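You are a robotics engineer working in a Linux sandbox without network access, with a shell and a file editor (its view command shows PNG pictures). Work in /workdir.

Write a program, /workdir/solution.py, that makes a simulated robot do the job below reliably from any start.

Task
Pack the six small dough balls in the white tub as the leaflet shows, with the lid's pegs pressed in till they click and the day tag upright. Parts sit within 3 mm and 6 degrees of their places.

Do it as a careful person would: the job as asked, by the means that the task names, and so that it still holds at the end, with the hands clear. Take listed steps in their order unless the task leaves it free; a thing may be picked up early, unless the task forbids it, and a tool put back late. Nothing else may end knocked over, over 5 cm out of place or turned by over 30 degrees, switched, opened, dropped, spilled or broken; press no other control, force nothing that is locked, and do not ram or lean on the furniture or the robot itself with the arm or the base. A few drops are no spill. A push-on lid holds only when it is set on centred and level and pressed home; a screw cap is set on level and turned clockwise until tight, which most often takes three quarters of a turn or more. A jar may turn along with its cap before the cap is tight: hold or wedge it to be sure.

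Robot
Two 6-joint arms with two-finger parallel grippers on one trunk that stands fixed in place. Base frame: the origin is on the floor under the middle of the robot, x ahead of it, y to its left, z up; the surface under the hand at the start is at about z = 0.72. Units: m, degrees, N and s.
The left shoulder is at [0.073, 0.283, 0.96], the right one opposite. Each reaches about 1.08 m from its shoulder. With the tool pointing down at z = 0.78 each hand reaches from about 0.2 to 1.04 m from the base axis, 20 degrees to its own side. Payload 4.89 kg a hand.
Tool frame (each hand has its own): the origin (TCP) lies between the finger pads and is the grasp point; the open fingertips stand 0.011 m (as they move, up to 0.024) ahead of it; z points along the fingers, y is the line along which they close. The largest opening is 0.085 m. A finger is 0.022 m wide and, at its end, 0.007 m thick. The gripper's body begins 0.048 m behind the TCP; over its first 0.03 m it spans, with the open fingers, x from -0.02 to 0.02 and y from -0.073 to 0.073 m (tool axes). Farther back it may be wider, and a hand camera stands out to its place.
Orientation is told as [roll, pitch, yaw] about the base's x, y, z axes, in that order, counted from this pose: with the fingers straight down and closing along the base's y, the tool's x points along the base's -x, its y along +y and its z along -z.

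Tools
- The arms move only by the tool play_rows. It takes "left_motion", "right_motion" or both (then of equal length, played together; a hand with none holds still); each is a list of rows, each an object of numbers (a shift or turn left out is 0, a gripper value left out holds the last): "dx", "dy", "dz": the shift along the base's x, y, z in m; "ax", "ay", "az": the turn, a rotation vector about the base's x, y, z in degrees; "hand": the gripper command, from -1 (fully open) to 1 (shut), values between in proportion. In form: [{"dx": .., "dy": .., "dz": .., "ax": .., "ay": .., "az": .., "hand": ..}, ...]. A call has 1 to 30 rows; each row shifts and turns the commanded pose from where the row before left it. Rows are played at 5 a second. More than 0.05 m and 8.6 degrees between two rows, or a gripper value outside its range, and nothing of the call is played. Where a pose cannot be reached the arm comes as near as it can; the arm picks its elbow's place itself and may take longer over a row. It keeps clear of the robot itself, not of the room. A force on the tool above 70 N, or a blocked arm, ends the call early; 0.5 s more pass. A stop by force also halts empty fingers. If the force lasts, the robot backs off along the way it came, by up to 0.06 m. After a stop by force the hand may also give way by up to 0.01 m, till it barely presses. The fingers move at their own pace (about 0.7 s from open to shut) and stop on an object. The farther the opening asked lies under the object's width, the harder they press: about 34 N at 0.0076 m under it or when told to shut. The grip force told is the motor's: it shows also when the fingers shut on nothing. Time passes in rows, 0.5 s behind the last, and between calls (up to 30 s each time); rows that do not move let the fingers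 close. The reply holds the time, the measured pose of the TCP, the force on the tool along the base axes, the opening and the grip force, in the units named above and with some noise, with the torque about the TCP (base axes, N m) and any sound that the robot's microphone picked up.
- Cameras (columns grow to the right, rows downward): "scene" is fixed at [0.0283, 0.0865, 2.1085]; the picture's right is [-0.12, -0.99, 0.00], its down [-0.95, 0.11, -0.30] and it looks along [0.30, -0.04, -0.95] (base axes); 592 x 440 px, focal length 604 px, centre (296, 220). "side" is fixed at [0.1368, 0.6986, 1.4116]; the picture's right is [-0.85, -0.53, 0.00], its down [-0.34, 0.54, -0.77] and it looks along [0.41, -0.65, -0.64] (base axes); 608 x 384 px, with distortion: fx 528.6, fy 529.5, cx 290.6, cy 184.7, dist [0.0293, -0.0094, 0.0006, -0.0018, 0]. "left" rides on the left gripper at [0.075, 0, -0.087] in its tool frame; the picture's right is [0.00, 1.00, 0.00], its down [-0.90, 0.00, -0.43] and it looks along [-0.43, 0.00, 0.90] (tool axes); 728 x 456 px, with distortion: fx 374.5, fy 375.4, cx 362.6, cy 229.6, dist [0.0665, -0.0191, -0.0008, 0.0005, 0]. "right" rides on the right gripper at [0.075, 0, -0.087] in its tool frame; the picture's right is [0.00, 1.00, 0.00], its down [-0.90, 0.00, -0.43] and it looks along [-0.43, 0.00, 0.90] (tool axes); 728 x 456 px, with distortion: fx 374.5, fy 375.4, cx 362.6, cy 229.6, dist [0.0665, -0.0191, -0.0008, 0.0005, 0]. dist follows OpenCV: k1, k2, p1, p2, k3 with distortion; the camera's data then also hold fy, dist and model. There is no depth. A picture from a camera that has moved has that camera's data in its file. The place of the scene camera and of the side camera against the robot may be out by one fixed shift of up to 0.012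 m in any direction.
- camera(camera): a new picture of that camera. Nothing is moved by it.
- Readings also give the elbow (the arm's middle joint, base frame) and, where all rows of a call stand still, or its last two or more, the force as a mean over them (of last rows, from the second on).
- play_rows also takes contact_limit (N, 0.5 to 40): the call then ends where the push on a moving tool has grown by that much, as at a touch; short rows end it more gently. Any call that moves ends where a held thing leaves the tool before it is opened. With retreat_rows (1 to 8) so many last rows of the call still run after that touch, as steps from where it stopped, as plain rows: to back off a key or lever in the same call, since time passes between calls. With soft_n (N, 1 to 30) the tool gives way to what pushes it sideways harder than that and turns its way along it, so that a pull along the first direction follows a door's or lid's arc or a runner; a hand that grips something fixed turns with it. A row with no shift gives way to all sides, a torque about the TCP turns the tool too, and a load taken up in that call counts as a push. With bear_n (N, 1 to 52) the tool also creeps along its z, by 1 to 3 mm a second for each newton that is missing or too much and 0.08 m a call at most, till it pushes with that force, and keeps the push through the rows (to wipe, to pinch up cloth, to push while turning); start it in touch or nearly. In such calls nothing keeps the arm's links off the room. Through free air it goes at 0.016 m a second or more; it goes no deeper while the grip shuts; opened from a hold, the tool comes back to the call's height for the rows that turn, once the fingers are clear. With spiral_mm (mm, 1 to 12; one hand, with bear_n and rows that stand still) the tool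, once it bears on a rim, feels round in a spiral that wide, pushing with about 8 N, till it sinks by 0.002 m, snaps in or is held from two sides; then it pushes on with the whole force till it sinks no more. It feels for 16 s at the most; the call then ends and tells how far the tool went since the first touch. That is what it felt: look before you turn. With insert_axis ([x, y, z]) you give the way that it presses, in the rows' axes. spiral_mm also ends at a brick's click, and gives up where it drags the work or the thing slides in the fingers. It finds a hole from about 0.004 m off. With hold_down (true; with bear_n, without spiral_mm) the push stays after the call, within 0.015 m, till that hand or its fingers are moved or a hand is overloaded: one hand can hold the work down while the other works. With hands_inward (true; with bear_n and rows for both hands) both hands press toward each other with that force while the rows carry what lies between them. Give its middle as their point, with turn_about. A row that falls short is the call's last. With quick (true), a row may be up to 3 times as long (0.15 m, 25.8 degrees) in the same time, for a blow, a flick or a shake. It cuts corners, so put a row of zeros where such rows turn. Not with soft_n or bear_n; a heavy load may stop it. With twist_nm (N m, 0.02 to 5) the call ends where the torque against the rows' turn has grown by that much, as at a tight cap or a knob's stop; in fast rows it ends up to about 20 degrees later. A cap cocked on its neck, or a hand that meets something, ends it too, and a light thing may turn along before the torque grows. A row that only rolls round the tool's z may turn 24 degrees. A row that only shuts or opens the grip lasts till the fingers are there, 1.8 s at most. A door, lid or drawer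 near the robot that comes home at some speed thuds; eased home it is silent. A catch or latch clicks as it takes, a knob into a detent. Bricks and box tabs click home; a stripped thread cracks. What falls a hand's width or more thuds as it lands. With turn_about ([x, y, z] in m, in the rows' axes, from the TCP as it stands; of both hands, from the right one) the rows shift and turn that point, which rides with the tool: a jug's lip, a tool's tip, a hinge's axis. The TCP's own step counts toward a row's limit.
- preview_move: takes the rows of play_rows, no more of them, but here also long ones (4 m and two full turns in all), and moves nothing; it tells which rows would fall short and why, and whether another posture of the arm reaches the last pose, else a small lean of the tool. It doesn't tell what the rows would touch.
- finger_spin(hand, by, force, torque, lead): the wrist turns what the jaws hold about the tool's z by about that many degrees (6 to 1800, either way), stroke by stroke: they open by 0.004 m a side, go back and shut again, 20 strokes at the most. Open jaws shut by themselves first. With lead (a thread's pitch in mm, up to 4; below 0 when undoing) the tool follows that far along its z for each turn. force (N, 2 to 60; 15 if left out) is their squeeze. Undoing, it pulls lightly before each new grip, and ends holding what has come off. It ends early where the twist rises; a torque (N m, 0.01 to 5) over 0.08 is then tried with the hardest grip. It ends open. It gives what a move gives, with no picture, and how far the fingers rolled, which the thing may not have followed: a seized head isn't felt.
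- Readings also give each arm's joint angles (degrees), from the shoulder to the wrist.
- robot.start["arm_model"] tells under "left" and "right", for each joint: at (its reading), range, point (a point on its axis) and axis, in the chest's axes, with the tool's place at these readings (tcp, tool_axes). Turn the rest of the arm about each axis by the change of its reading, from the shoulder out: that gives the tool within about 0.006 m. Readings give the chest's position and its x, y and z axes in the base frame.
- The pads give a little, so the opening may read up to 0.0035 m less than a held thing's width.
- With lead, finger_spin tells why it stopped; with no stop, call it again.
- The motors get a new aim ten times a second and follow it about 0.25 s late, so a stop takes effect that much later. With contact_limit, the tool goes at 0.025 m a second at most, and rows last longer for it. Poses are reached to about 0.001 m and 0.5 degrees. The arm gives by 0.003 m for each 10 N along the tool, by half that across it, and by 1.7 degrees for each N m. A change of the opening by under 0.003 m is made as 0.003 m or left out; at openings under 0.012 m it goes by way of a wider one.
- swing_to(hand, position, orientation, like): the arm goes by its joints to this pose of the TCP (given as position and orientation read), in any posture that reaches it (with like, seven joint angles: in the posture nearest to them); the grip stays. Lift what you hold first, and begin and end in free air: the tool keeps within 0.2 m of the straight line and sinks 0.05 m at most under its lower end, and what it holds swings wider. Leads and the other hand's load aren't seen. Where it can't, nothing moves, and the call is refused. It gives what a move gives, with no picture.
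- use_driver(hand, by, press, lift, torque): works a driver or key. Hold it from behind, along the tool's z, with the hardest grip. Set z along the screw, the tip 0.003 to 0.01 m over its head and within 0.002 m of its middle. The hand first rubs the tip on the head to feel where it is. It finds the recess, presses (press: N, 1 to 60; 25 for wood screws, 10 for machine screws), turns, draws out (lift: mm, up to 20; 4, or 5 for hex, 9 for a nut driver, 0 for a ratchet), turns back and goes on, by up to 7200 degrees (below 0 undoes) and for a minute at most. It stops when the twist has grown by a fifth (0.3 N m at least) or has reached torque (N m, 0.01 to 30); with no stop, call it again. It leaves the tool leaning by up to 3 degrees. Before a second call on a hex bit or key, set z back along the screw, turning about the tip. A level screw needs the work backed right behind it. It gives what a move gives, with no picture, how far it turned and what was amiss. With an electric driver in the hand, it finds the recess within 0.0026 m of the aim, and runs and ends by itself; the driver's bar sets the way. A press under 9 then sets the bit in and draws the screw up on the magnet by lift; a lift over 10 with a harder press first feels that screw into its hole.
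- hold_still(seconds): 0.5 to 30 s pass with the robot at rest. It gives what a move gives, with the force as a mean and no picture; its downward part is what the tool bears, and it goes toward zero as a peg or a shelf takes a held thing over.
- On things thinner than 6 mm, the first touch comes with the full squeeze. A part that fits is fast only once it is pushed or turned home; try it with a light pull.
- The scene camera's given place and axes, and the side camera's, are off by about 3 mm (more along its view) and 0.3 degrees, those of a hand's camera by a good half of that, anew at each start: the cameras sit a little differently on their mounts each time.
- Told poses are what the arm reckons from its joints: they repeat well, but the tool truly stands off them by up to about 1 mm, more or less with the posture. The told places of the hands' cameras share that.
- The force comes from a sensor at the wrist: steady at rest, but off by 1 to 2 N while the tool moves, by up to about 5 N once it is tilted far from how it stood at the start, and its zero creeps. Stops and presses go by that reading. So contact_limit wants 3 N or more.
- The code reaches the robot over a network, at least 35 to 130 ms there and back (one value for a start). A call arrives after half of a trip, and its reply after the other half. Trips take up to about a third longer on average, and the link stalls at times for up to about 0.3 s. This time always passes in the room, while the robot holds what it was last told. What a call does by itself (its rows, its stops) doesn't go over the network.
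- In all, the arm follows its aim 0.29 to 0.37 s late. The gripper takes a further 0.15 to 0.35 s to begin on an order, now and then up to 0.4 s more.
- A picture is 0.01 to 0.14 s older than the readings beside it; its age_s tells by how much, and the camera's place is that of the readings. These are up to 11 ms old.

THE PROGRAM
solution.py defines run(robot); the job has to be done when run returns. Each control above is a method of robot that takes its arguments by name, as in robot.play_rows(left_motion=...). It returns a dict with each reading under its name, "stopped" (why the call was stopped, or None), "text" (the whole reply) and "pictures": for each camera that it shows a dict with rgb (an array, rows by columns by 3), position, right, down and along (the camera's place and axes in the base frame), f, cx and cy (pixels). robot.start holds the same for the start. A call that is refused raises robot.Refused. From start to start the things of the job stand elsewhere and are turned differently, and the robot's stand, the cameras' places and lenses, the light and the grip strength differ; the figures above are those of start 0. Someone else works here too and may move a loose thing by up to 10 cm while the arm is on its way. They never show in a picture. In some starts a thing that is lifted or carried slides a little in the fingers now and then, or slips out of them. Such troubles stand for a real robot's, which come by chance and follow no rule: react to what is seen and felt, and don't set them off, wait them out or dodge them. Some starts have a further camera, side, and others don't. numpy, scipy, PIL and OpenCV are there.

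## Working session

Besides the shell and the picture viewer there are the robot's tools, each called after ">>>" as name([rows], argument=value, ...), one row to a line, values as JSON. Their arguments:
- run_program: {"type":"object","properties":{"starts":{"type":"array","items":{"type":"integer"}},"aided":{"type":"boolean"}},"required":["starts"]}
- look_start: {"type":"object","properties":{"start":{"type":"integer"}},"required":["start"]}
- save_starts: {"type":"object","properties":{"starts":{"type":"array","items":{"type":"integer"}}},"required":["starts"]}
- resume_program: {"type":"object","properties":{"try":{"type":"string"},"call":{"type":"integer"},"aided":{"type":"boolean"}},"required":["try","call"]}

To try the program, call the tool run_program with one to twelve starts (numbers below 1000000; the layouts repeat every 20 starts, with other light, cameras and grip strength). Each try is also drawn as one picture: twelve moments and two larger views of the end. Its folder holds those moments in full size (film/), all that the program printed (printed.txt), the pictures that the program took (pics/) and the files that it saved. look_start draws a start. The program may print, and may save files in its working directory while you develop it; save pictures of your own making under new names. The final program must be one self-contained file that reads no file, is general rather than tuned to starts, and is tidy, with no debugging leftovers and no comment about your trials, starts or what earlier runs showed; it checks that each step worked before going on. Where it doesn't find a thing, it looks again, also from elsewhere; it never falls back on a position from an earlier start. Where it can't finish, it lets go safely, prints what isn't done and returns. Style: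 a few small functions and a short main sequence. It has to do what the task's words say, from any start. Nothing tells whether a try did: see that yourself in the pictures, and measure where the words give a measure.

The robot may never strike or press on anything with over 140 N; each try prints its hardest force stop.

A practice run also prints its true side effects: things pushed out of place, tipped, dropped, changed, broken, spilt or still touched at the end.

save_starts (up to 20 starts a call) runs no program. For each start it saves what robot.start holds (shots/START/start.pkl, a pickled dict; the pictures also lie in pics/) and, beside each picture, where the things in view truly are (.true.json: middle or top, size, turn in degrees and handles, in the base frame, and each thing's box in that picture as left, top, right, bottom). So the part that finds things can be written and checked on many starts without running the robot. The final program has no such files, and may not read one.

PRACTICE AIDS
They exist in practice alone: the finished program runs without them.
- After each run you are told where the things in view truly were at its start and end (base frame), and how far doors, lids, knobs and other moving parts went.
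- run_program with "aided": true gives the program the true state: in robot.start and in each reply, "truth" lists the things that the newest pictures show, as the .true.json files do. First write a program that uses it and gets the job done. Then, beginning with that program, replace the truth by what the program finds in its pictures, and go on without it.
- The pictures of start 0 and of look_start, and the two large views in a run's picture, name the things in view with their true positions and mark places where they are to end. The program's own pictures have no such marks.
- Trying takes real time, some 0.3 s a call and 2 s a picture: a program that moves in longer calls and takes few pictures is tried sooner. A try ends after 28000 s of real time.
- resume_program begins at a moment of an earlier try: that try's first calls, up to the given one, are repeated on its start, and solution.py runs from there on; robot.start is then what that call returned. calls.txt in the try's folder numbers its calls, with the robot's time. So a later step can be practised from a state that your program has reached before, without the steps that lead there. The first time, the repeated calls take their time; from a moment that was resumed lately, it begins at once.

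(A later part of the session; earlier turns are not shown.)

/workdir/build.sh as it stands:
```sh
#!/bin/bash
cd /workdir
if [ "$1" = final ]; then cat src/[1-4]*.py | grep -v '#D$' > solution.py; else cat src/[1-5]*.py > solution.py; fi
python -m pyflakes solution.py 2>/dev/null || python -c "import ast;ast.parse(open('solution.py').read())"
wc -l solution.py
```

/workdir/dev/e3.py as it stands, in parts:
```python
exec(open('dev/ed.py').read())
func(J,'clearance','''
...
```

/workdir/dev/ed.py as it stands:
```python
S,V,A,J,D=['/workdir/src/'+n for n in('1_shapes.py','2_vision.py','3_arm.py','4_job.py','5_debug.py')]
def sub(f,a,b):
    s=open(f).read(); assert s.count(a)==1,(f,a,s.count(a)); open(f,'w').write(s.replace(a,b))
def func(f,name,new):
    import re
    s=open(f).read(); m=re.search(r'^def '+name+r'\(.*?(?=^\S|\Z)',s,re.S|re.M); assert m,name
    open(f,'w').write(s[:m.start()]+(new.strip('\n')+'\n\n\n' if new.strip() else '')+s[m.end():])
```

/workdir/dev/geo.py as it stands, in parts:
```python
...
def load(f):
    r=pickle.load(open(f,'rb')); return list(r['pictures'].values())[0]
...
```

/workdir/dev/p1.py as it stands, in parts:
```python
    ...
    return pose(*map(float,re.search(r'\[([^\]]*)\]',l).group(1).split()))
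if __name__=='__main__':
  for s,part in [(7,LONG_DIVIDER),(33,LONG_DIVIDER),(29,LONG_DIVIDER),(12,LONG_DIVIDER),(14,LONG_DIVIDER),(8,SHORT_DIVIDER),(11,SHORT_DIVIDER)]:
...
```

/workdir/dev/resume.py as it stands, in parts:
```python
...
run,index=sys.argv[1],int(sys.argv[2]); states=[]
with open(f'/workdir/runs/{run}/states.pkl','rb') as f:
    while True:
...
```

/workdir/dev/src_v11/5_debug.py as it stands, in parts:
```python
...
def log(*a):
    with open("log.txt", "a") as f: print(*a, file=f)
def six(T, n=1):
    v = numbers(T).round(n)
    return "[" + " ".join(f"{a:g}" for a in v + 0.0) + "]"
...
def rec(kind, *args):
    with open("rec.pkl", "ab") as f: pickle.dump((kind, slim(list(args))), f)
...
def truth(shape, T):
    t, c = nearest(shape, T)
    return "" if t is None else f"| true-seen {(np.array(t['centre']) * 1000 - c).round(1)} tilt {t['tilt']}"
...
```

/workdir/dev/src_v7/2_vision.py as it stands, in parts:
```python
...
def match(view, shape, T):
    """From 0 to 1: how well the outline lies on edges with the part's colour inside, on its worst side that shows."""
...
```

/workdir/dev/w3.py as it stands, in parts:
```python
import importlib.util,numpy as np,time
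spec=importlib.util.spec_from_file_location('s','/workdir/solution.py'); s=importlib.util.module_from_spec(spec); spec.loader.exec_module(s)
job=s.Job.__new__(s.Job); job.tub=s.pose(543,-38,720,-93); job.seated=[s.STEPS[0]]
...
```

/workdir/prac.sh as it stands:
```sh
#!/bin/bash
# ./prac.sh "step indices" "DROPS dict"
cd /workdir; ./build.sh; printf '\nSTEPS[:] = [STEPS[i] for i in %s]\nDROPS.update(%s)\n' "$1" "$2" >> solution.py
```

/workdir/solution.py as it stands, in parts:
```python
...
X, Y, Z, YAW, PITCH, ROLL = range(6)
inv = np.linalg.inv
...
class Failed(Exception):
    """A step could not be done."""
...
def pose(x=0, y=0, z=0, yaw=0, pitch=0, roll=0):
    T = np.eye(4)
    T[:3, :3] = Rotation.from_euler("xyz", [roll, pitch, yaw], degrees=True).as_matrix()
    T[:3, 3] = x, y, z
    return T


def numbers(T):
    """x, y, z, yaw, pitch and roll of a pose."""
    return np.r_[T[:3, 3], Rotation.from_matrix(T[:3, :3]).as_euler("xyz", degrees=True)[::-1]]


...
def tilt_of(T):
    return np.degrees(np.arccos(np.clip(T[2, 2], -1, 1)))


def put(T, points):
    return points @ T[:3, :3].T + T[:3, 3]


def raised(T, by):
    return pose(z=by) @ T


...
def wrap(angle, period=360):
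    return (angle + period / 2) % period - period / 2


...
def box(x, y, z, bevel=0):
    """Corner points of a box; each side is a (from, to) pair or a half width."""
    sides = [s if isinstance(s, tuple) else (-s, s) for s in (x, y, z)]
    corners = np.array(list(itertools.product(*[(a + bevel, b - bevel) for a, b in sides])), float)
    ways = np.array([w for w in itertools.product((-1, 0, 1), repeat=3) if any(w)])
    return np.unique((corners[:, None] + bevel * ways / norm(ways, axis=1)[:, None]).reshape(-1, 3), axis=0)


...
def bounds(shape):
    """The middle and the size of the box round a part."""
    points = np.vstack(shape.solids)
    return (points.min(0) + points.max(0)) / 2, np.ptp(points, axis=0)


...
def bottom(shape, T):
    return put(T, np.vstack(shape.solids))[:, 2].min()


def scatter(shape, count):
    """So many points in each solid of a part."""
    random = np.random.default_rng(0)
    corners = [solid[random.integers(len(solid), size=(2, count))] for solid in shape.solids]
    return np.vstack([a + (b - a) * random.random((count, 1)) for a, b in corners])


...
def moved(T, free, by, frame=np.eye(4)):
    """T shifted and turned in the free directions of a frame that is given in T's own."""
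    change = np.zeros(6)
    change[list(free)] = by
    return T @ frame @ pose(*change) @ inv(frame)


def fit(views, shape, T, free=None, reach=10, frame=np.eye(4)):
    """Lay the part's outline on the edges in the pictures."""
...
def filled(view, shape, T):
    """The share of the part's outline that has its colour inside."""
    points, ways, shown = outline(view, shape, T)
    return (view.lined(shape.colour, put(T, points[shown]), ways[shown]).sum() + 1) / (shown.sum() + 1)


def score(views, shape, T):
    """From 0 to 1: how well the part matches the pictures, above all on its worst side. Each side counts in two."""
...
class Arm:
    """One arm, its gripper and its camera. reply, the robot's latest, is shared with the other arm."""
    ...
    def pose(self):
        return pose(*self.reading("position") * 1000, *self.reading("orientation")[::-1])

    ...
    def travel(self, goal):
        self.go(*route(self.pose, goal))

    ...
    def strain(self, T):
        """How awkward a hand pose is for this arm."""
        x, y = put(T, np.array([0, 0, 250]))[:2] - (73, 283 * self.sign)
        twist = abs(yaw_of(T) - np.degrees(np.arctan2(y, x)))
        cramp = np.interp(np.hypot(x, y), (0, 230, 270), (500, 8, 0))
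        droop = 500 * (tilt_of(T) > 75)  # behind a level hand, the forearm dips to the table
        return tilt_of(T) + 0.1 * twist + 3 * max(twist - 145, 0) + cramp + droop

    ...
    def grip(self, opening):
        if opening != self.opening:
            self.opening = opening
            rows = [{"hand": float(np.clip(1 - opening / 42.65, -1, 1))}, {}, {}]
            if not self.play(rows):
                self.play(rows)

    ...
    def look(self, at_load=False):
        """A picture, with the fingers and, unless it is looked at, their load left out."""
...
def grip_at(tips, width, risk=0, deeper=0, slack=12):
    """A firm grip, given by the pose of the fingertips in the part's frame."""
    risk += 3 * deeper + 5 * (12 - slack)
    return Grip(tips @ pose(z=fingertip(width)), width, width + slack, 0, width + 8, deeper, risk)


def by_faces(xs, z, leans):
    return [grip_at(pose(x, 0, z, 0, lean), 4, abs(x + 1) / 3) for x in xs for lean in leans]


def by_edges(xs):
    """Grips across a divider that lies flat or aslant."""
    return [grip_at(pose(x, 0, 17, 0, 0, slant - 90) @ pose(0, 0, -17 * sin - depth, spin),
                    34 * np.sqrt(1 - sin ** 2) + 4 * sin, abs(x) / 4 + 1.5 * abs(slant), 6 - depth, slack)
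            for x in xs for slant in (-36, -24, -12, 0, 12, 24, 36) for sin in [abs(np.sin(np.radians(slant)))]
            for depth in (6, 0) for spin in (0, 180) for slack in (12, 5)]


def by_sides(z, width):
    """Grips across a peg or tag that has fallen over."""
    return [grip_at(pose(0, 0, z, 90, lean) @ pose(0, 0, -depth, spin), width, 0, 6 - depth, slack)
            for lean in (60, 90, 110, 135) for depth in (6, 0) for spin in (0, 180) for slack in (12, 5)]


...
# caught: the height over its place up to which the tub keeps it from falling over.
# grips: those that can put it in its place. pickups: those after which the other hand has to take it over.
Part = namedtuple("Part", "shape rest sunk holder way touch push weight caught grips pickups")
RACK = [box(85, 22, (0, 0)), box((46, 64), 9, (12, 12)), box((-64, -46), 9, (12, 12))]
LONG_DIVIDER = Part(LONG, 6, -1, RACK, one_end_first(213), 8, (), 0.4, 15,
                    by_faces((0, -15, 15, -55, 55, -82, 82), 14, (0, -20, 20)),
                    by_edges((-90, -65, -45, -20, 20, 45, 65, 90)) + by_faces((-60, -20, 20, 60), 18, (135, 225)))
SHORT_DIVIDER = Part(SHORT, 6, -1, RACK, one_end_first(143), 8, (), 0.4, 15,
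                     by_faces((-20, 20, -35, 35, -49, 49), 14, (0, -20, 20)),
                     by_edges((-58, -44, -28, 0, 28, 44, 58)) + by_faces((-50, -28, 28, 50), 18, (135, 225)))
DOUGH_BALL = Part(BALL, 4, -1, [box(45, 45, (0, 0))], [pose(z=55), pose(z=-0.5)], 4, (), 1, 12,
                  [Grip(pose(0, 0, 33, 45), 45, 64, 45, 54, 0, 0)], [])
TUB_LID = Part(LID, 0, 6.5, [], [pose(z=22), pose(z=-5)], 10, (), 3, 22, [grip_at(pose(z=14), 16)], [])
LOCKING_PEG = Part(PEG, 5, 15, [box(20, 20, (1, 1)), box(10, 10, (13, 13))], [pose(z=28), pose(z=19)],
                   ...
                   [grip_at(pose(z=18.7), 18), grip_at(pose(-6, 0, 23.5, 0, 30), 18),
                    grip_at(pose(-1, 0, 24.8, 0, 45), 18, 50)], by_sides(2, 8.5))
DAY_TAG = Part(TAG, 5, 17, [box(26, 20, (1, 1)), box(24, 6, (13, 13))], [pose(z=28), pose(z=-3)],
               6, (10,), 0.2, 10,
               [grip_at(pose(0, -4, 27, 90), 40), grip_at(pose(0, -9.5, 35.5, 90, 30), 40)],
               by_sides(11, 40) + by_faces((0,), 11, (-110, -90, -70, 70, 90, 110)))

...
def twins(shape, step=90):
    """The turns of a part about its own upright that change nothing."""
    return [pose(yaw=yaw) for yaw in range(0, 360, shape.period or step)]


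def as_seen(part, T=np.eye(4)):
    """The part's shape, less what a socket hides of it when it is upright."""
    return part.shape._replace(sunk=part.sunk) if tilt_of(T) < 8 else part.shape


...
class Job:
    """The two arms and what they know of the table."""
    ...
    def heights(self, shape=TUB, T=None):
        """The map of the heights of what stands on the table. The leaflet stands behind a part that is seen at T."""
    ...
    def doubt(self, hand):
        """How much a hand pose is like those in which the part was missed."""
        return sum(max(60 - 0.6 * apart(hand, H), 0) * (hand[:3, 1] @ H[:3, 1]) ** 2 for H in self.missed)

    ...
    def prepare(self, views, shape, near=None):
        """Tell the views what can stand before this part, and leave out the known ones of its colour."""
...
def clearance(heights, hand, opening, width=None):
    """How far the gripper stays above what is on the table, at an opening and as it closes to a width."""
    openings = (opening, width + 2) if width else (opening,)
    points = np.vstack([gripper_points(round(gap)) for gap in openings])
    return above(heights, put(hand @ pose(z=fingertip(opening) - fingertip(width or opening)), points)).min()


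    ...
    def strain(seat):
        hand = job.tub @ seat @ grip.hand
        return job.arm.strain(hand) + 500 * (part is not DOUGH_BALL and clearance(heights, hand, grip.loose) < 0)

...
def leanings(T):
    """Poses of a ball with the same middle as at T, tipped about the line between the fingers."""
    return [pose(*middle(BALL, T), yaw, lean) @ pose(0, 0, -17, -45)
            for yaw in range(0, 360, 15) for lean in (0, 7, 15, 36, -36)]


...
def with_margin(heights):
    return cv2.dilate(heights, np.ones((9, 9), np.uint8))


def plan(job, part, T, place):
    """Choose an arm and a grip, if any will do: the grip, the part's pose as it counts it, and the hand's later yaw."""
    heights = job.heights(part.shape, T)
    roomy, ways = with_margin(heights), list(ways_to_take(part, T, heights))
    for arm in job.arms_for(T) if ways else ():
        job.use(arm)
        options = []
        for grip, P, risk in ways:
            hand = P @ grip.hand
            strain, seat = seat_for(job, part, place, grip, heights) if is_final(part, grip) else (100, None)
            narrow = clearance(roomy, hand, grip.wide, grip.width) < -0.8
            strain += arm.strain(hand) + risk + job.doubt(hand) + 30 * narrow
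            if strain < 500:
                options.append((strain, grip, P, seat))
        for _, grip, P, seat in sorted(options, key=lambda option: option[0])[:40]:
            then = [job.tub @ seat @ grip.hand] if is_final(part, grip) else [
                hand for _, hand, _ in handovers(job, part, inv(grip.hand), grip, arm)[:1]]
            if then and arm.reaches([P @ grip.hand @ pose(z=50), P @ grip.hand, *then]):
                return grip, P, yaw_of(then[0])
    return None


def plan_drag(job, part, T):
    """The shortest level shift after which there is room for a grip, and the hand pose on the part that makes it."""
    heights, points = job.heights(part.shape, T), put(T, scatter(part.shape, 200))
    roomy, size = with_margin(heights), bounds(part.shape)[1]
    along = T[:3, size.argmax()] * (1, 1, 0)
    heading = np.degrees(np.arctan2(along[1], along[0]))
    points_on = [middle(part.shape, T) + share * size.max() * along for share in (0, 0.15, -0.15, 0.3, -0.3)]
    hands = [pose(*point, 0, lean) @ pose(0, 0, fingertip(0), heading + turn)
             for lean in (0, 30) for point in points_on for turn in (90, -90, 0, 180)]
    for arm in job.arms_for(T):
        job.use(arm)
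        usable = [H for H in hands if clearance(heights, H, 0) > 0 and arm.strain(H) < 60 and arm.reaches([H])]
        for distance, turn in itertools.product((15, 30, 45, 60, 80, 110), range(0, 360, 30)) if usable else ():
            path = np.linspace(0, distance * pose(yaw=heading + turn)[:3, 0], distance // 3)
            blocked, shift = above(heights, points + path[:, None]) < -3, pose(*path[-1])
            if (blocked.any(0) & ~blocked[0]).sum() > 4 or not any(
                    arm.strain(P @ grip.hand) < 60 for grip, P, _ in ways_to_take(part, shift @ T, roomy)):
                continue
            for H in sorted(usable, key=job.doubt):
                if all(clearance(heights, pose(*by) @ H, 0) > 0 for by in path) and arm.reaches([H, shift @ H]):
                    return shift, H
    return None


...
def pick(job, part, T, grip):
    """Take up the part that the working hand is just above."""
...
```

```bash
cd /workdir; grep -n "def ways_to_take" -B1 -A62 src/4_job.py | grep "#D"; grep -n "def last_look" -A14 src/4_job.py | cut -c1-200; grep -n "^def take" -A12 src/4_job.py | cut -c1-200;  grep -n "^def bring" -A22 src/4_job.py | cut -c1-200; python - <<'EOF'
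import re,glob
for f in sorted(glob.glob('/workdir/runs/*/log.txt')):
    L=[l.rstrip() for l in open(f) if not re.search('ranked|  tub|fallen:|SURVEY|felt|options|last look|force on the tool|weight',l)]
    for i,l in enumerate(L):
        m=re.match(r'\s*inspect (long|short) divider \[(.*?)\]',l)
        if m:
            v=[float(a) for a in m.group(2).split()]; r=abs(v[5]); r=min(r,180-r)
            if 15<r<78 and not '047_' in f: print(f.split('/')[-2],m.group(1),m.group(2),'->',' | '.join(x.strip()[:46] for x in L[i+1:i+3]))
EOF
```

```text
452-        log("  options", arm.side, len(options), *[f"{o[0]:.0f}{six(o[1].hand, 0)}" for o in sorted(options, key=lambda o: o[0])[:2]])  #D
514:def last_look(job, part, T, grip):
515-    """Go just above the part, and measure its pose once more."""
516-    arm, shape = job.arm, as_seen(part, T)
517-    arm.travel(T @ grip.hand @ pose(z=50))
518-    arm.grip(85)
519-    view = arm.look()
520-    job.prepare([view], shape, T)
521-    rec("last", [view], shape, T, grip.hand)  #D
522-    seen = fit([view], shape, T, (Y, YAW) if bounds(shape)[1][0] > 100 else (X, Y), 9, grip.hand)
523-    log("  last look", six(inv(T @ grip.hand) @ seen @ grip.hand), round(score([view], shape, seen), 2), round(filled(view, shape, seen), 2), truth(shape, seen))  #D
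524-    if filled(view, shape, seen) < 0.5:
525-        raise Failed("it is not where it was")
526-    return seen
527-
528-
704:def take(job, part, grip, T, yaw):
705-    """Take the part so that it can be put in its place, which is measured by the arm that will do so."""
706-    if is_final(part, grip) and not hides_tub(part, T):
707-        check_tub(job, yaw)
708-    job.missed.append(T @ grip.hand)
709-    pick(job, part, last_look(job, part, T, grip), grip)
710-    if not is_final(part, grip):
711-        hand_over(job)
712-        check_tub(job, 0)
713-
714-
715-def hovers(T, place):
716-    """Whether a ball seems to be clear of its cell's floor, as it does when it is upside down."""
771:def bring(job, part, T, place):
772-    """Move a part from its pose T to a place, or else to where it is easier to take. Returns its pose as then seen."""
773-    if in_cell(part, T, job.tub @ place):
774-        return mend_ball(job, T, place)
775-    if choice := plan(job, part, T, place):
776-        grip, P, yaw = choice
777-        take(job, part, grip, P, yaw)
778-        if part is DOUGH_BALL and tilt_of(inv(T) @ P) > ROLLS_BACK:
779-            return set_aside(job, T)
780-        return job.tub @ place if put_in(job, place) else check_unclicked(job, part, place)
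781-    if (tilt_of(T) > 20 or part is DOUGH_BALL) and (choice := plan_drag(job, part, T)):
782-        return inspect(job, part, drag(job, *choice) @ T)
783-    log("NOROOM", six(T, 0))  #D
784-    job.loose.append((part, T))
785-    return find(job, part)
786-
787-
788-def look_again(job, part):
789-    """After a mishap: empty the hands, and see afresh where the tub (unless the lid hides it) and the part are."""
790-    spot = job.arm.pose[:2, 3]
791-    job.ball_fell |= part is DOUGH_BALL
792-    let_go(job)
793-    if part is TUB_LID:
009_start9 long  325.2 -132.7  727.3  -86.2   -0.1   15.8 -> gripped 5.5 30.2 [-0.7 -0.7  4. ] | in hand 3.9 [-1.3 -0.   3.1] 0.3 [0.29, 0.36] 
009_start9 long  638.8 -231.3  747.3  -37.8   35.2  -32.9 -> upright long divider [(np.float64(0.43), 451,  | upright lid [(np.float64(0.8), 447, -386, -2),
009_start9 long  609.8 -229.5  834.4  -43.6   43.   156.8 -> upright long divider [(np.float64(0.23), 454,  | upright short divider [(np.float64(0.24), 452,
009_start9 long  465.9 -124.3  703.2  -85.2    0.9 -108.7 -> upright lid [(np.float64(0.82), 448, -385, -2) | upright long divider [(np.float64(0.22), 291, 
009_start9 long  624.6 -240.8  831.7  144.3  -31.  -157.4 -> upright long divider [] | upright short divider [(np.float64(0.24), 459,
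009_start9 long  655.7 -240.4  792.4  140.3  -31.5 -151.2 -> upright long divider [(np.float64(0.67), 288,  | upright long divider []
022_start11 long 908.1 -125.1 818.1 140.9 -32.2 -160 -> inspect long divider [606 -91.3 742.1 -99.3 -0 | gripped 0 34.0 38.0 [-0.1  0.2  0.6]
022_start11 short 662.2 -24.2 722 -89.3 0 57.7 -> NOROOM [662 -24 722 -89 0 58] | inspect short divider [662.6 -24.2 722.1 -89.1
022_start11 short 662.6 -24.2 722.1 -89.1 0 58 -> NOROOM [663 -24 722 -89 0 58] | inspect short divider [662.2 -24.3 722.1 -89.3
022_start11 short 662.2 -24.3 722.1 -89.3 0 57.8 -> NOROOM [662 -24 722 -89 0 58] | inspect short divider [662.6 -24.4 722 -89.1 0
022_start11 short 662.6 -24.4 722 -89.1 0 58.1 -> NOROOM [663 -24 722 -89 0 58] | inspect short divider [662.3 -24.4 721.6 -89.3
022_start11 short 662.3 -24.4 721.6 -89.3 0 57.9 -> NOROOM [662 -24 722 -89 0 58] | inspect short divider [662.6 -24.2 722.1 -89.1
022_start11 short 662.6 -24.2 722.1 -89.1 0 58 -> NOROOM [663 -24 722 -89 0 58] | inspect short divider [662.3 -24.5 721.7 -89.3
022_start11 short 662.3 -24.5 721.7 -89.3 -0.1 57.8 -> NOROOM [662 -24 722 -89 0 58] | inspect short divider [662.6 -24.3 722.2 -89.1
022_start11 short 662.6 -24.3 722.2 -89.1 0 57.9 -> NOROOM [663 -24 722 -89 0 58] | inspect short divider [662.3 -24.3 721.7 -89.3
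022_start11 short 662.3 -24.3 721.7 -89.3 0 57.9 -> 
022_start12 long 395 -4.4 722 -86.9 0 53.1 -> NOROOM [395 -4 722 -87 0 53] | inspect long divider [393.8 -4.3 722 -87.1 0 5
022_start12 long 393.8 -4.3 722 -87.1 0 52.8 -> NOROOM [394 -4 722 -87 0 53] | inspect long divider [395.2 -4.2 721.9 -86.9 0
022_start12 long 395.2 -4.2 721.9 -86.9 0 53 -> NOROOM [395 -4 722 -87 0 53] | inspect long divider [393.6 -4.5 721.9 -87.1 0
022_start12 long 393.6 -4.5 721.9 -87.1 0 52.8 -> NOROOM [394 -4 722 -87 0 53] | inspect long divider [395.3 -4.3 722 -86.9 0 5
022_start12 long 395.3 -4.3 722 -86.9 0 53 -> NOROOM [395 -4 722 -87 0 53] | inspect long divider [393.7 -4.5 721.9 -87.1 0
022_start12 long 393.7 -4.5 721.9 -87.1 0 52.7 -> NOROOM [394 -5 722 -87 0 53] | inspect long divider [395.1 -4.3 722.2 -86.9 0
022_start12 long 395.1 -4.3 722.2 -86.9 0.1 53 -> NOROOM [395 -4 722 -87 0 53] | inspect long divider [393.7 -4.3 722 -87.1 0 5
022_start12 long 393.7 -4.3 722 -87.1 0 52.8 -> NOROOM [394 -4 722 -87 0 53] | inspect long divider [394.9 -4.5 722 -86.9 0 5
022_start12 long 394.9 -4.5 722 -86.9 0 53 -> 
022_start14 long 415.6 -3.6 738.6 -94.8 0.1 -120.8 -> NOROOM [416 -4 739 -95 0 -121] | inspect long divider [416.4 -2.8 739.2 -94.8 -
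022_start14 long 416.4 -2.8 739.2 -94.8 -0.1 -120.7 -> NOROOM [416 -3 739 -95 0 -121] | inspect long divider [415.4 -3.4 738.9 -94.8 0
022_start14 long 415.4 -3.4 738.9 -94.8 0.1 -121 -> NOROOM [415 -3 739 -95 0 -121] | inspect long divider [416.4 -2.9 739.5 -94.8 -
022_start14 long 416.4 -2.9 739.5 -94.8 -0.1 -120.8 -> NOROOM [416 -3 740 -95 0 -121] | inspect long divider [415.6 -3.5 739.1 -94.8 0
022_start14 long 415.6 -3.5 739.1 -94.8 0.1 -121 -> NOROOM [416 -3 739 -95 0 -121] | inspect long divider [416.5 -3 739.1 -94.8 -0.
022_start14 long 416.5 -3 739.1 -94.8 -0.1 -120.7 -> NOROOM [416 -3 739 -95 0 -121] | inspect long divider [415.4 -3.5 738.6 -94.8 0
022_start14 long 415.4 -3.5 738.6 -94.8 0.1 -120.8 -> NOROOM [415 -3 739 -95 0 -121] | inspect long divider [416.3 -2.9 739 -94.8 -0.
022_start14 long 416.3 -2.9 739 -94.8 -0.1 -120.7 -> NOROOM [416 -3 739 -95 0 -121] | inspect long divider [415.6 -3.4 738.9 -94.8 0
022_start14 long 415.6 -3.4 738.9 -94.8 0.1 -120.9 -> 
022_start17 long 687.5 -99.4 820.7 -126.1 -35.4 150.5 -> inspect long divider [681.7 -95.6 841.9 157.3  | inspect long divider [374.2 40.7 726 -81.6 0 0
022_start17 long 681.7 -95.6 841.9 157.3 -33.1 -155.8 -> inspect long divider [374.2 40.7 726 -81.6 0 0 | gripped 0 3.9 37.8 [0.6 0.6 0.8]
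022_start29 long 353.8 -133.5 721.7 93.9 -0.1 -54.2 -> NOROOM [354 -134 722 94 0 -54] | inspect long divider [353.7 -133.5 721.8 93.8 
022_start29 long 353.7 -133.5 721.8 93.8 -0.1 -54.2 -> NOROOM [354 -134 722 94 0 -54] | inspect long divider [354.1 -133.3 721.7 93.9 
022_start29 long 354.1 -133.3 721.7 93.9 -0.1 -54.2 -> NOROOM [354 -133 722 94 0 -54] | inspect long divider [353.6 -133.4 721.3 93.8 
022_start29 long 353.6 -133.4 721.3 93.8 -0.1 -54.3 -> NOROOM [354 -133 721 94 0 -54] | inspect long divider [353.9 -133.3 721.8 93.9 
022_start29 long 353.9 -133.3 721.8 93.9 -0.1 -54.3 -> NOROOM [354 -133 722 94 0 -54] | inspect long divider [353.6 -133.6 721.6 93.8 
022_start29 long 353.6 -133.6 721.6 93.8 -0.1 -54.3 -> NOROOM [354 -134 722 94 0 -54] | inspect long divider [353.8 -133.5 721.7 93.9 
022_start29 long 353.8 -133.5 721.7 93.9 -0.1 -54.2 -> NOROOM [354 -134 722 94 0 -54] | inspect long divider [353.7 -133.5 721.6 93.8 
022_start29 long 353.7 -133.5 721.6 93.8 -0.1 -54.2 -> NOROOM [354 -133 722 94 0 -54] | inspect long divider [353.8 -133.3 721.7 93.9 
022_start29 long 353.8 -133.3 721.7 93.9 -0.1 -54.3 -> 
022_start33 long 617.8 -255.9 820.9 -128.7 -36.7 146.5 -> inspect long divider [337.6 -85.3 720.6 -78.2  | NOROOM [338 -85 721 -78 0 -85]
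022_start7 long 771.4 -270.5 794.6 37.8 42.1 18.4 -> inspect long divider [504.9 -138.9 724 83.9 0  | NOROOM [505 -139 724 84 0 -95]
023_start12 short 641.1 -125.9 813.3 -73.7 25.3 137.8 -> inspect short divider [317.4 -9.7 727 -90.6 0  | gripped 0 4.1 33.5 [ 0.2 -0.3  0.2]
023_start14 short 678 13.1 807.3 -82.8 41.9 116.9 -> inspect short divider [678.3 11.9 802.4 -82.2  | inspect short divider [368.4 -10.5 726.3 84.8 
023_start14 short 678.3 11.9 802.4 -82.2 42.1 116.9 -> inspect short divider [368.4 -10.5 726.3 84.8  | gripped 0 3.8 35.0 [ 0.  -0.7  0.2]
023_start33 long 617.6 -284.2 806.3 81.6 44.6 44.9 -> inspect long divider [287 -104.7 818.5 -80.8 5 | inspect long divider [621.1 -54.5 819.7 63.1 5
023_start33 long 287 -104.7 818.5 -80.8 5.4 -121.1 -> inspect long divider [621.1 -54.5 819.7 63.1 5 | inspect long divider [655.5 -283.6 811.2 -96.7
023_start33 long 621.1 -54.5 819.7 63.1 50.7 119.4 -> inspect long divider [655.5 -283.6 811.2 -96.7 | inspect long divider [375.4 -83.6 722.4 95.2 -
023_start7 long 584.4 -146.4 725.8 80.5 0 -58.5 -> dragged [11.6 -9.5 0 0 0 0] [581.6 -154 751.7  | inspect long divider [585.9 -142 726.3 80.5 0 
032_start1 long 620.1 -37 767.5 -64.9 16.4 -113.2 -> gripped 0 34.0 34.6 [-0.2 -1.2  1.6] | in hand 1.4 [1.1 0.  0.6] -0.1 1.0 | true in h
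```

```bash
cd /workdir; python - <<'EOF'
exec(open('dev/ed.py').read())
sub(J,"RACK = [box(85, 22, (0, 0)),","RACK = [box(85, 15, (0, 0)),")
sub(J,"abs(x) / 4 + 1.5 * abs(slant), 6 - depth, slack)","abs(x) / 4 + slant ** 2 / 12, 6 - depth, slack)")
sub(J,'''# grips: those that can put it in its place. pickups: those after which the other hand has to take it over.
Part = namedtuple("Part", "shape rest sunk holder way touch push weight caught grips pickups")''',
'''Part = namedtuple("Part", "shape rest sunk holder way touch push weight caught grips")''')
sub(J,'''                    by_faces((0, -15, 15, -55, 55, -82, 82), 14, (0, -20, 20)),
                    by_edges((-90, -65, -45, -20, 20, 45, 65, 90)) + by_faces((-60, -20, 20, 60), 18, (135, 225)))''',
'''                    by_faces((0, -15, 15, -55, 55, -85, 85), 14, (0, -20, 20))
                    + by_faces((-90, -60, -20, 20, 60, 90), 18, (135, 225))
                    + by_edges((-92, -65, -45, -20, 20, 45, 65, 92)))''')
sub(J,'''                     by_faces((-20, 20, -35, 35, -49, 49), 14, (0, -20, 20)),
                     by_edges((-58, -44, -28, 0, 28, 44, 58)) + by_faces((-50, -28, 28, 50), 18, (135, 225)))''',
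'''                     by_faces((-20, 20, -35, 35, -49, 49), 14, (0, -20, 20))
                     + by_faces((-50, -28, 28, 50), 18, (135, 225)) + by_edges((-58, -44, -28, 0, 28, 44, 58)))''')
sub(J,"45, 64, 45, 54, 0, 0)], [])","45, 64, 45, 54, 0, 0)])")
sub(J,"[grip_at(pose(z=14), 16)], [])","[grip_at(pose(z=14), 16)])")
sub(J,"18, 50)], by_sides(2, 8.5))","18, 50), *by_sides(2, 8.5)])")
sub(J,'''grip_at(pose(0, -9.5, 35.5, 90, 30), 40)],
               by_sides(11, 40) + by_faces((0,), 11, (-110, -90, -70, 70, 90, 110)))''',
'''grip_at(pose(0, -9.5, 35.5, 90, 30), 40),
                *by_sides(11, 40), *by_faces((0,), 11, (-110, -90, -70, 70, 90, 110))])''')
func(J,"is_final",'''
def is_final(grip):
    """Whether a part can be put in its place with this grip. If not, the other hand has to take it over."""
    return tilt_of(grip.hand) < 50
''')
s=open(J).read().replace("is_final(part, grip)","is_final(grip)"); open(J,'w').write(s)
func(J,"ways_to_take",'''
def pinches(part, T):
    """Wide grips on the faces of a leaning divider, each with the pose into which closing them stands it up."""
    lean = wrap(numbers(T)[ROLL], 180)
    P = moved(T, [ROLL], [-lean], pose(*bounds(part.shape)[0]))
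    P = raised(P, bottom(part.shape, T) - bottom(part.shape, P))
    return [(grip._replace(wide=10 + 34 * abs(np.sin(np.radians(lean))), deeper=4), P @ twin) for grip in part.grips
            if 12 < abs(lean) < 60 and grip.width == 4 and grip.wide > 12 for twin in twins(part.shape)]


def has_room(heights, hand, grip):
    """Whether the gripper can come to a pose along its fingers, and close there."""
    return all(clearance(heights, hand @ pose(z=back), grip.wide, grip.width) > -0.8 for back in (0, 15, 30))


def ways_to_take(part, T, heights):
    """The grips that there is room for, each with the pose in which it counts the part to be, and its risk."""
    if not part.shape.period:
        T = T @ pose(yaw=np.degrees(np.arctan2(-T[2, 0], T[2, 1]))) if tilt_of(T) > 10 else pose(*T[:3, 3])
    ways = [(grip, T @ twin) for grip in part.grips for twin in twins(part.shape, 15)]
    if part is DOUGH_BALL:  # it need not be taken square
        ways += [(part.grips[0], P) for P in leanings(T)]
    elif part.holder is RACK:
        ways += pinches(part, T)
    return ((grip, P, grip.risk + 2 * tilt_of(inv(T) @ P)) for grip, P in ways
            if tilt_of(P @ grip.hand) < 50 and has_room(heights, P @ grip.hand, grip))
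''')
sub(J,'''            narrow = clearance(roomy, hand, grip.wide, grip.width) < -0.8
            strain += arm.strain(hand) + risk + job.doubt(hand) + 30 * narrow
''','''            strain += arm.strain(hand) + risk + job.doubt(hand) + 30 * (not has_room(roomy, hand, grip))
''')
func(J,"last_look",'''
def last_look(job, part, T, hand):
    """Go just above the pose in which the hand is to take the part, and measure the part's pose once more."""
    arm, shape = job.arm, as_seen(part, T)
    arm.travel(hand @ pose(z=50))
    arm.grip(85)
    view = arm.look()
    job.prepare([view], shape, T)
    rec("last", [view], shape, T, inv(T) @ hand)  #D
    seen = fit([view], shape, T, (Y, YAW) if bounds(shape)[1][0] > 100 else (X, Y), 9, inv(T) @ hand)
    log("  last look", six(inv(hand) @ seen @ inv(T) @ hand), round(score([view], shape, seen), 2), round(filled(view, shape, seen), 2), truth(shape, seen))  #D
    if filled(view, shape, seen) < 0.5:
        raise Failed("it is not where it was")
    return seen
''')
sub(J,'''def take(job, part, grip, T, yaw):
    """Take the part so that it can be put in its place, which is measured by the arm that will do so."""''',
'''def take(job, part, T, grip, P, yaw):
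    """Take the part at T, as planned, so that it can be put in its place. The arm that will do so measures that."""''')
sub(J,'''    job.missed.append(T @ grip.hand)
    pick(job, part, last_look(job, part, T, grip), grip)
''','''    job.missed.append(P @ grip.hand)
    log("  take", six(grip.hand, 0), round(grip.wide), "as", six(P, 0))  #D
    pick(job, part, last_look(job, part, T, P @ grip.hand) @ inv(T) @ P, grip)
''')
sub(J,"take(job, part, grip, P, yaw)\n","take(job, part, T, grip, P, yaw)\n")
sub(J,'''    heights, points = job.heights(part.shape, T), put(T, scatter(part.shape, 200))
    roomy, size = with_margin(heights), bounds(part.shape)[1]
''','''    heights, (centre, size) = job.heights(part.shape, T), bounds(part.shape)
    roomy, points = with_margin(heights), put(T, centre + 0.85 * (scatter(part.shape, 200) - centre))  # it may graze
''')
sub(J,"(15, 30, 45, 60, 80, 110), range(0, 360, 30))","(15, 30, 45, 60, 80, 110), range(0, 360, 10))")
EOF
./build.sh final; cat > dev/w4.py <<'EOF'
import importlib.util,numpy as np,time,pickle,sys
spec=importlib.util.spec_from_file_location('s','/workdir/solution.py'); s=importlib.util.module_from_spec(spec); spec.loader.exec_module(s)
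np.set_printoptions(suppress=True,precision=0,linewidth=200)
PARTS=[s.LONG_DIVIDER,s.SHORT_DIVIDER,s.DOUGH_BALL,s.TUB_LID,s.LOCKING_PEG,s.DAY_TAG]
def states(run):
    out=[]
    with open(f'/workdir/runs/{run}/states.pkl','rb') as f:
        while True:
            try: out.append(pickle.load(f))
            except EOFError: return out
def mk(run,i,extra=(),drop=None):
    st=states(run)[i]; job=s.Job.__new__(s.Job); job.tub=st['tub']; job.missed=[]
    job.todo,job.seated,job.loose=([(PARTS[k],T) for k,T in st[n]] for n in('todo','seated','loose'))
    stands=[(PARTS[k],T) for k,T in st['stands']]+list(extra)
    job.loose+=[e for e in extra if e[0] is not s.LONG_DIVIDER]
    if drop is not None: job.loose=[l for l in job.loose if l[0] is not drop]
    job.fixtures=[s.put(T,x) for p,T in stands for x in p.holder]
    job.arms=[]
    for side in('right','left'):
        a=s.Arm.__new__(s.Arm); a.side=side; a.sign=1 if side=='left' else -1; a.load=None; a.reaches=lambda p:True; a.park=lambda:None; job.arms.append(a)
    job.arm=job.arms[0]; return job
def rack(x,y,yaw): return [(p,s.pose(x,y,726,yaw)@s.pose(y=d)) for p,d in((s.LONG_DIVIDER,36),(s.SHORT_DIVIDER,0),(s.SHORT_DIVIDER,-36))]
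def case(name,job,part,T):
    t=time.time(); place=next(p for q,p in job.todo if q is part); c=s.plan(job,part,T,place)
    if c: print(name,'GRIP',job.arm.side,s.numbers(c[0].hand),round(c[0].wide),'as',s.numbers(c[1]),round(time.time()-t,1)); return
    d=s.plan_drag(job,part,T); print(name,'DRAG',d and (job.arm.side,d[0][:3,3],s.numbers(d[1])),round(time.time()-t,1))
L,S=s.LONG_DIVIDER,s.SHORT_DIVIDER
if __name__=='__main__':
    case('405',mk('047_start405',0,rack(374,-68,-92)),L,s.pose(424.9,-70.5,722.4,-92.3,0,-90))
    case('406',mk('047_start406',2,drop=S),S,s.pose(494.7,-63.3,722.1,-72.2,0,-90))
    case('403',mk('047_start403',2,drop=S),S,s.pose(483.3,38.5,722.2,-93.8,0,90))
    case('407a',mk('047_start407',0,rack(410,-128,-92)),L,s.pose(445.3,-129.4,751.8,-91.7,-0.1,135.7))
    case('407b',mk('047_start407',0,rack(426,-126,-87)),L,s.pose(440.2,-127.8,759.8,92.2,0,180))
    case('402a',mk('047_start402',2,drop=S),S,s.pose(271.2,5.7,727.4,93,0,44))
    case('402b',mk('047_start402',2,drop=S),S,s.pose(286.6,5.7,727.3,92.9,0,-44.4))
EOF
python dev/w4.py
```

```text
1492 solution.py
405 DRAG ('right', array([ -2., -45.,  -0.]), array([442., -71., 747.,  -2.,   0.,   0.])) 3.4
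406 DRAG ('right', array([-14.,  43.,   0.]), array([511., -58., 746.,  18.,   0.,   0.])) 2.9
403 DRAG ('right', array([-18.,  24.,   0.]), array([466.,  40., 747.,  -4.,   0.,   0.])) 4.4
407a GRIP right [-107.    0.    1.  180.  -45.  180.] 34 as [ 433. -129.  760.  -92.   -0. -180.] 0.5
407b GRIP right [-107.    0.    1.  180.  -45.  180.] 16 as [ 440. -128.  760.  -88.    0.  180.] 0.4
402a GRIP right [-20.   0.  38.   0.   0.   0.] 34 as [283.   6. 726.  93.  -0.   0.] 0.2
402b GRIP right [20.  0. 38.  0.  0.  0.] 16 as [287.   6. 727.  93.   0. -44.] 0.4
```

```bash
cd /workdir; cp -r src dev/src_v12; ./prac.sh "range(3)" '{"long divider": (1, 1), "short divider": (1, 1), "seed": 7}'
```

```text
1624 solution.py
```

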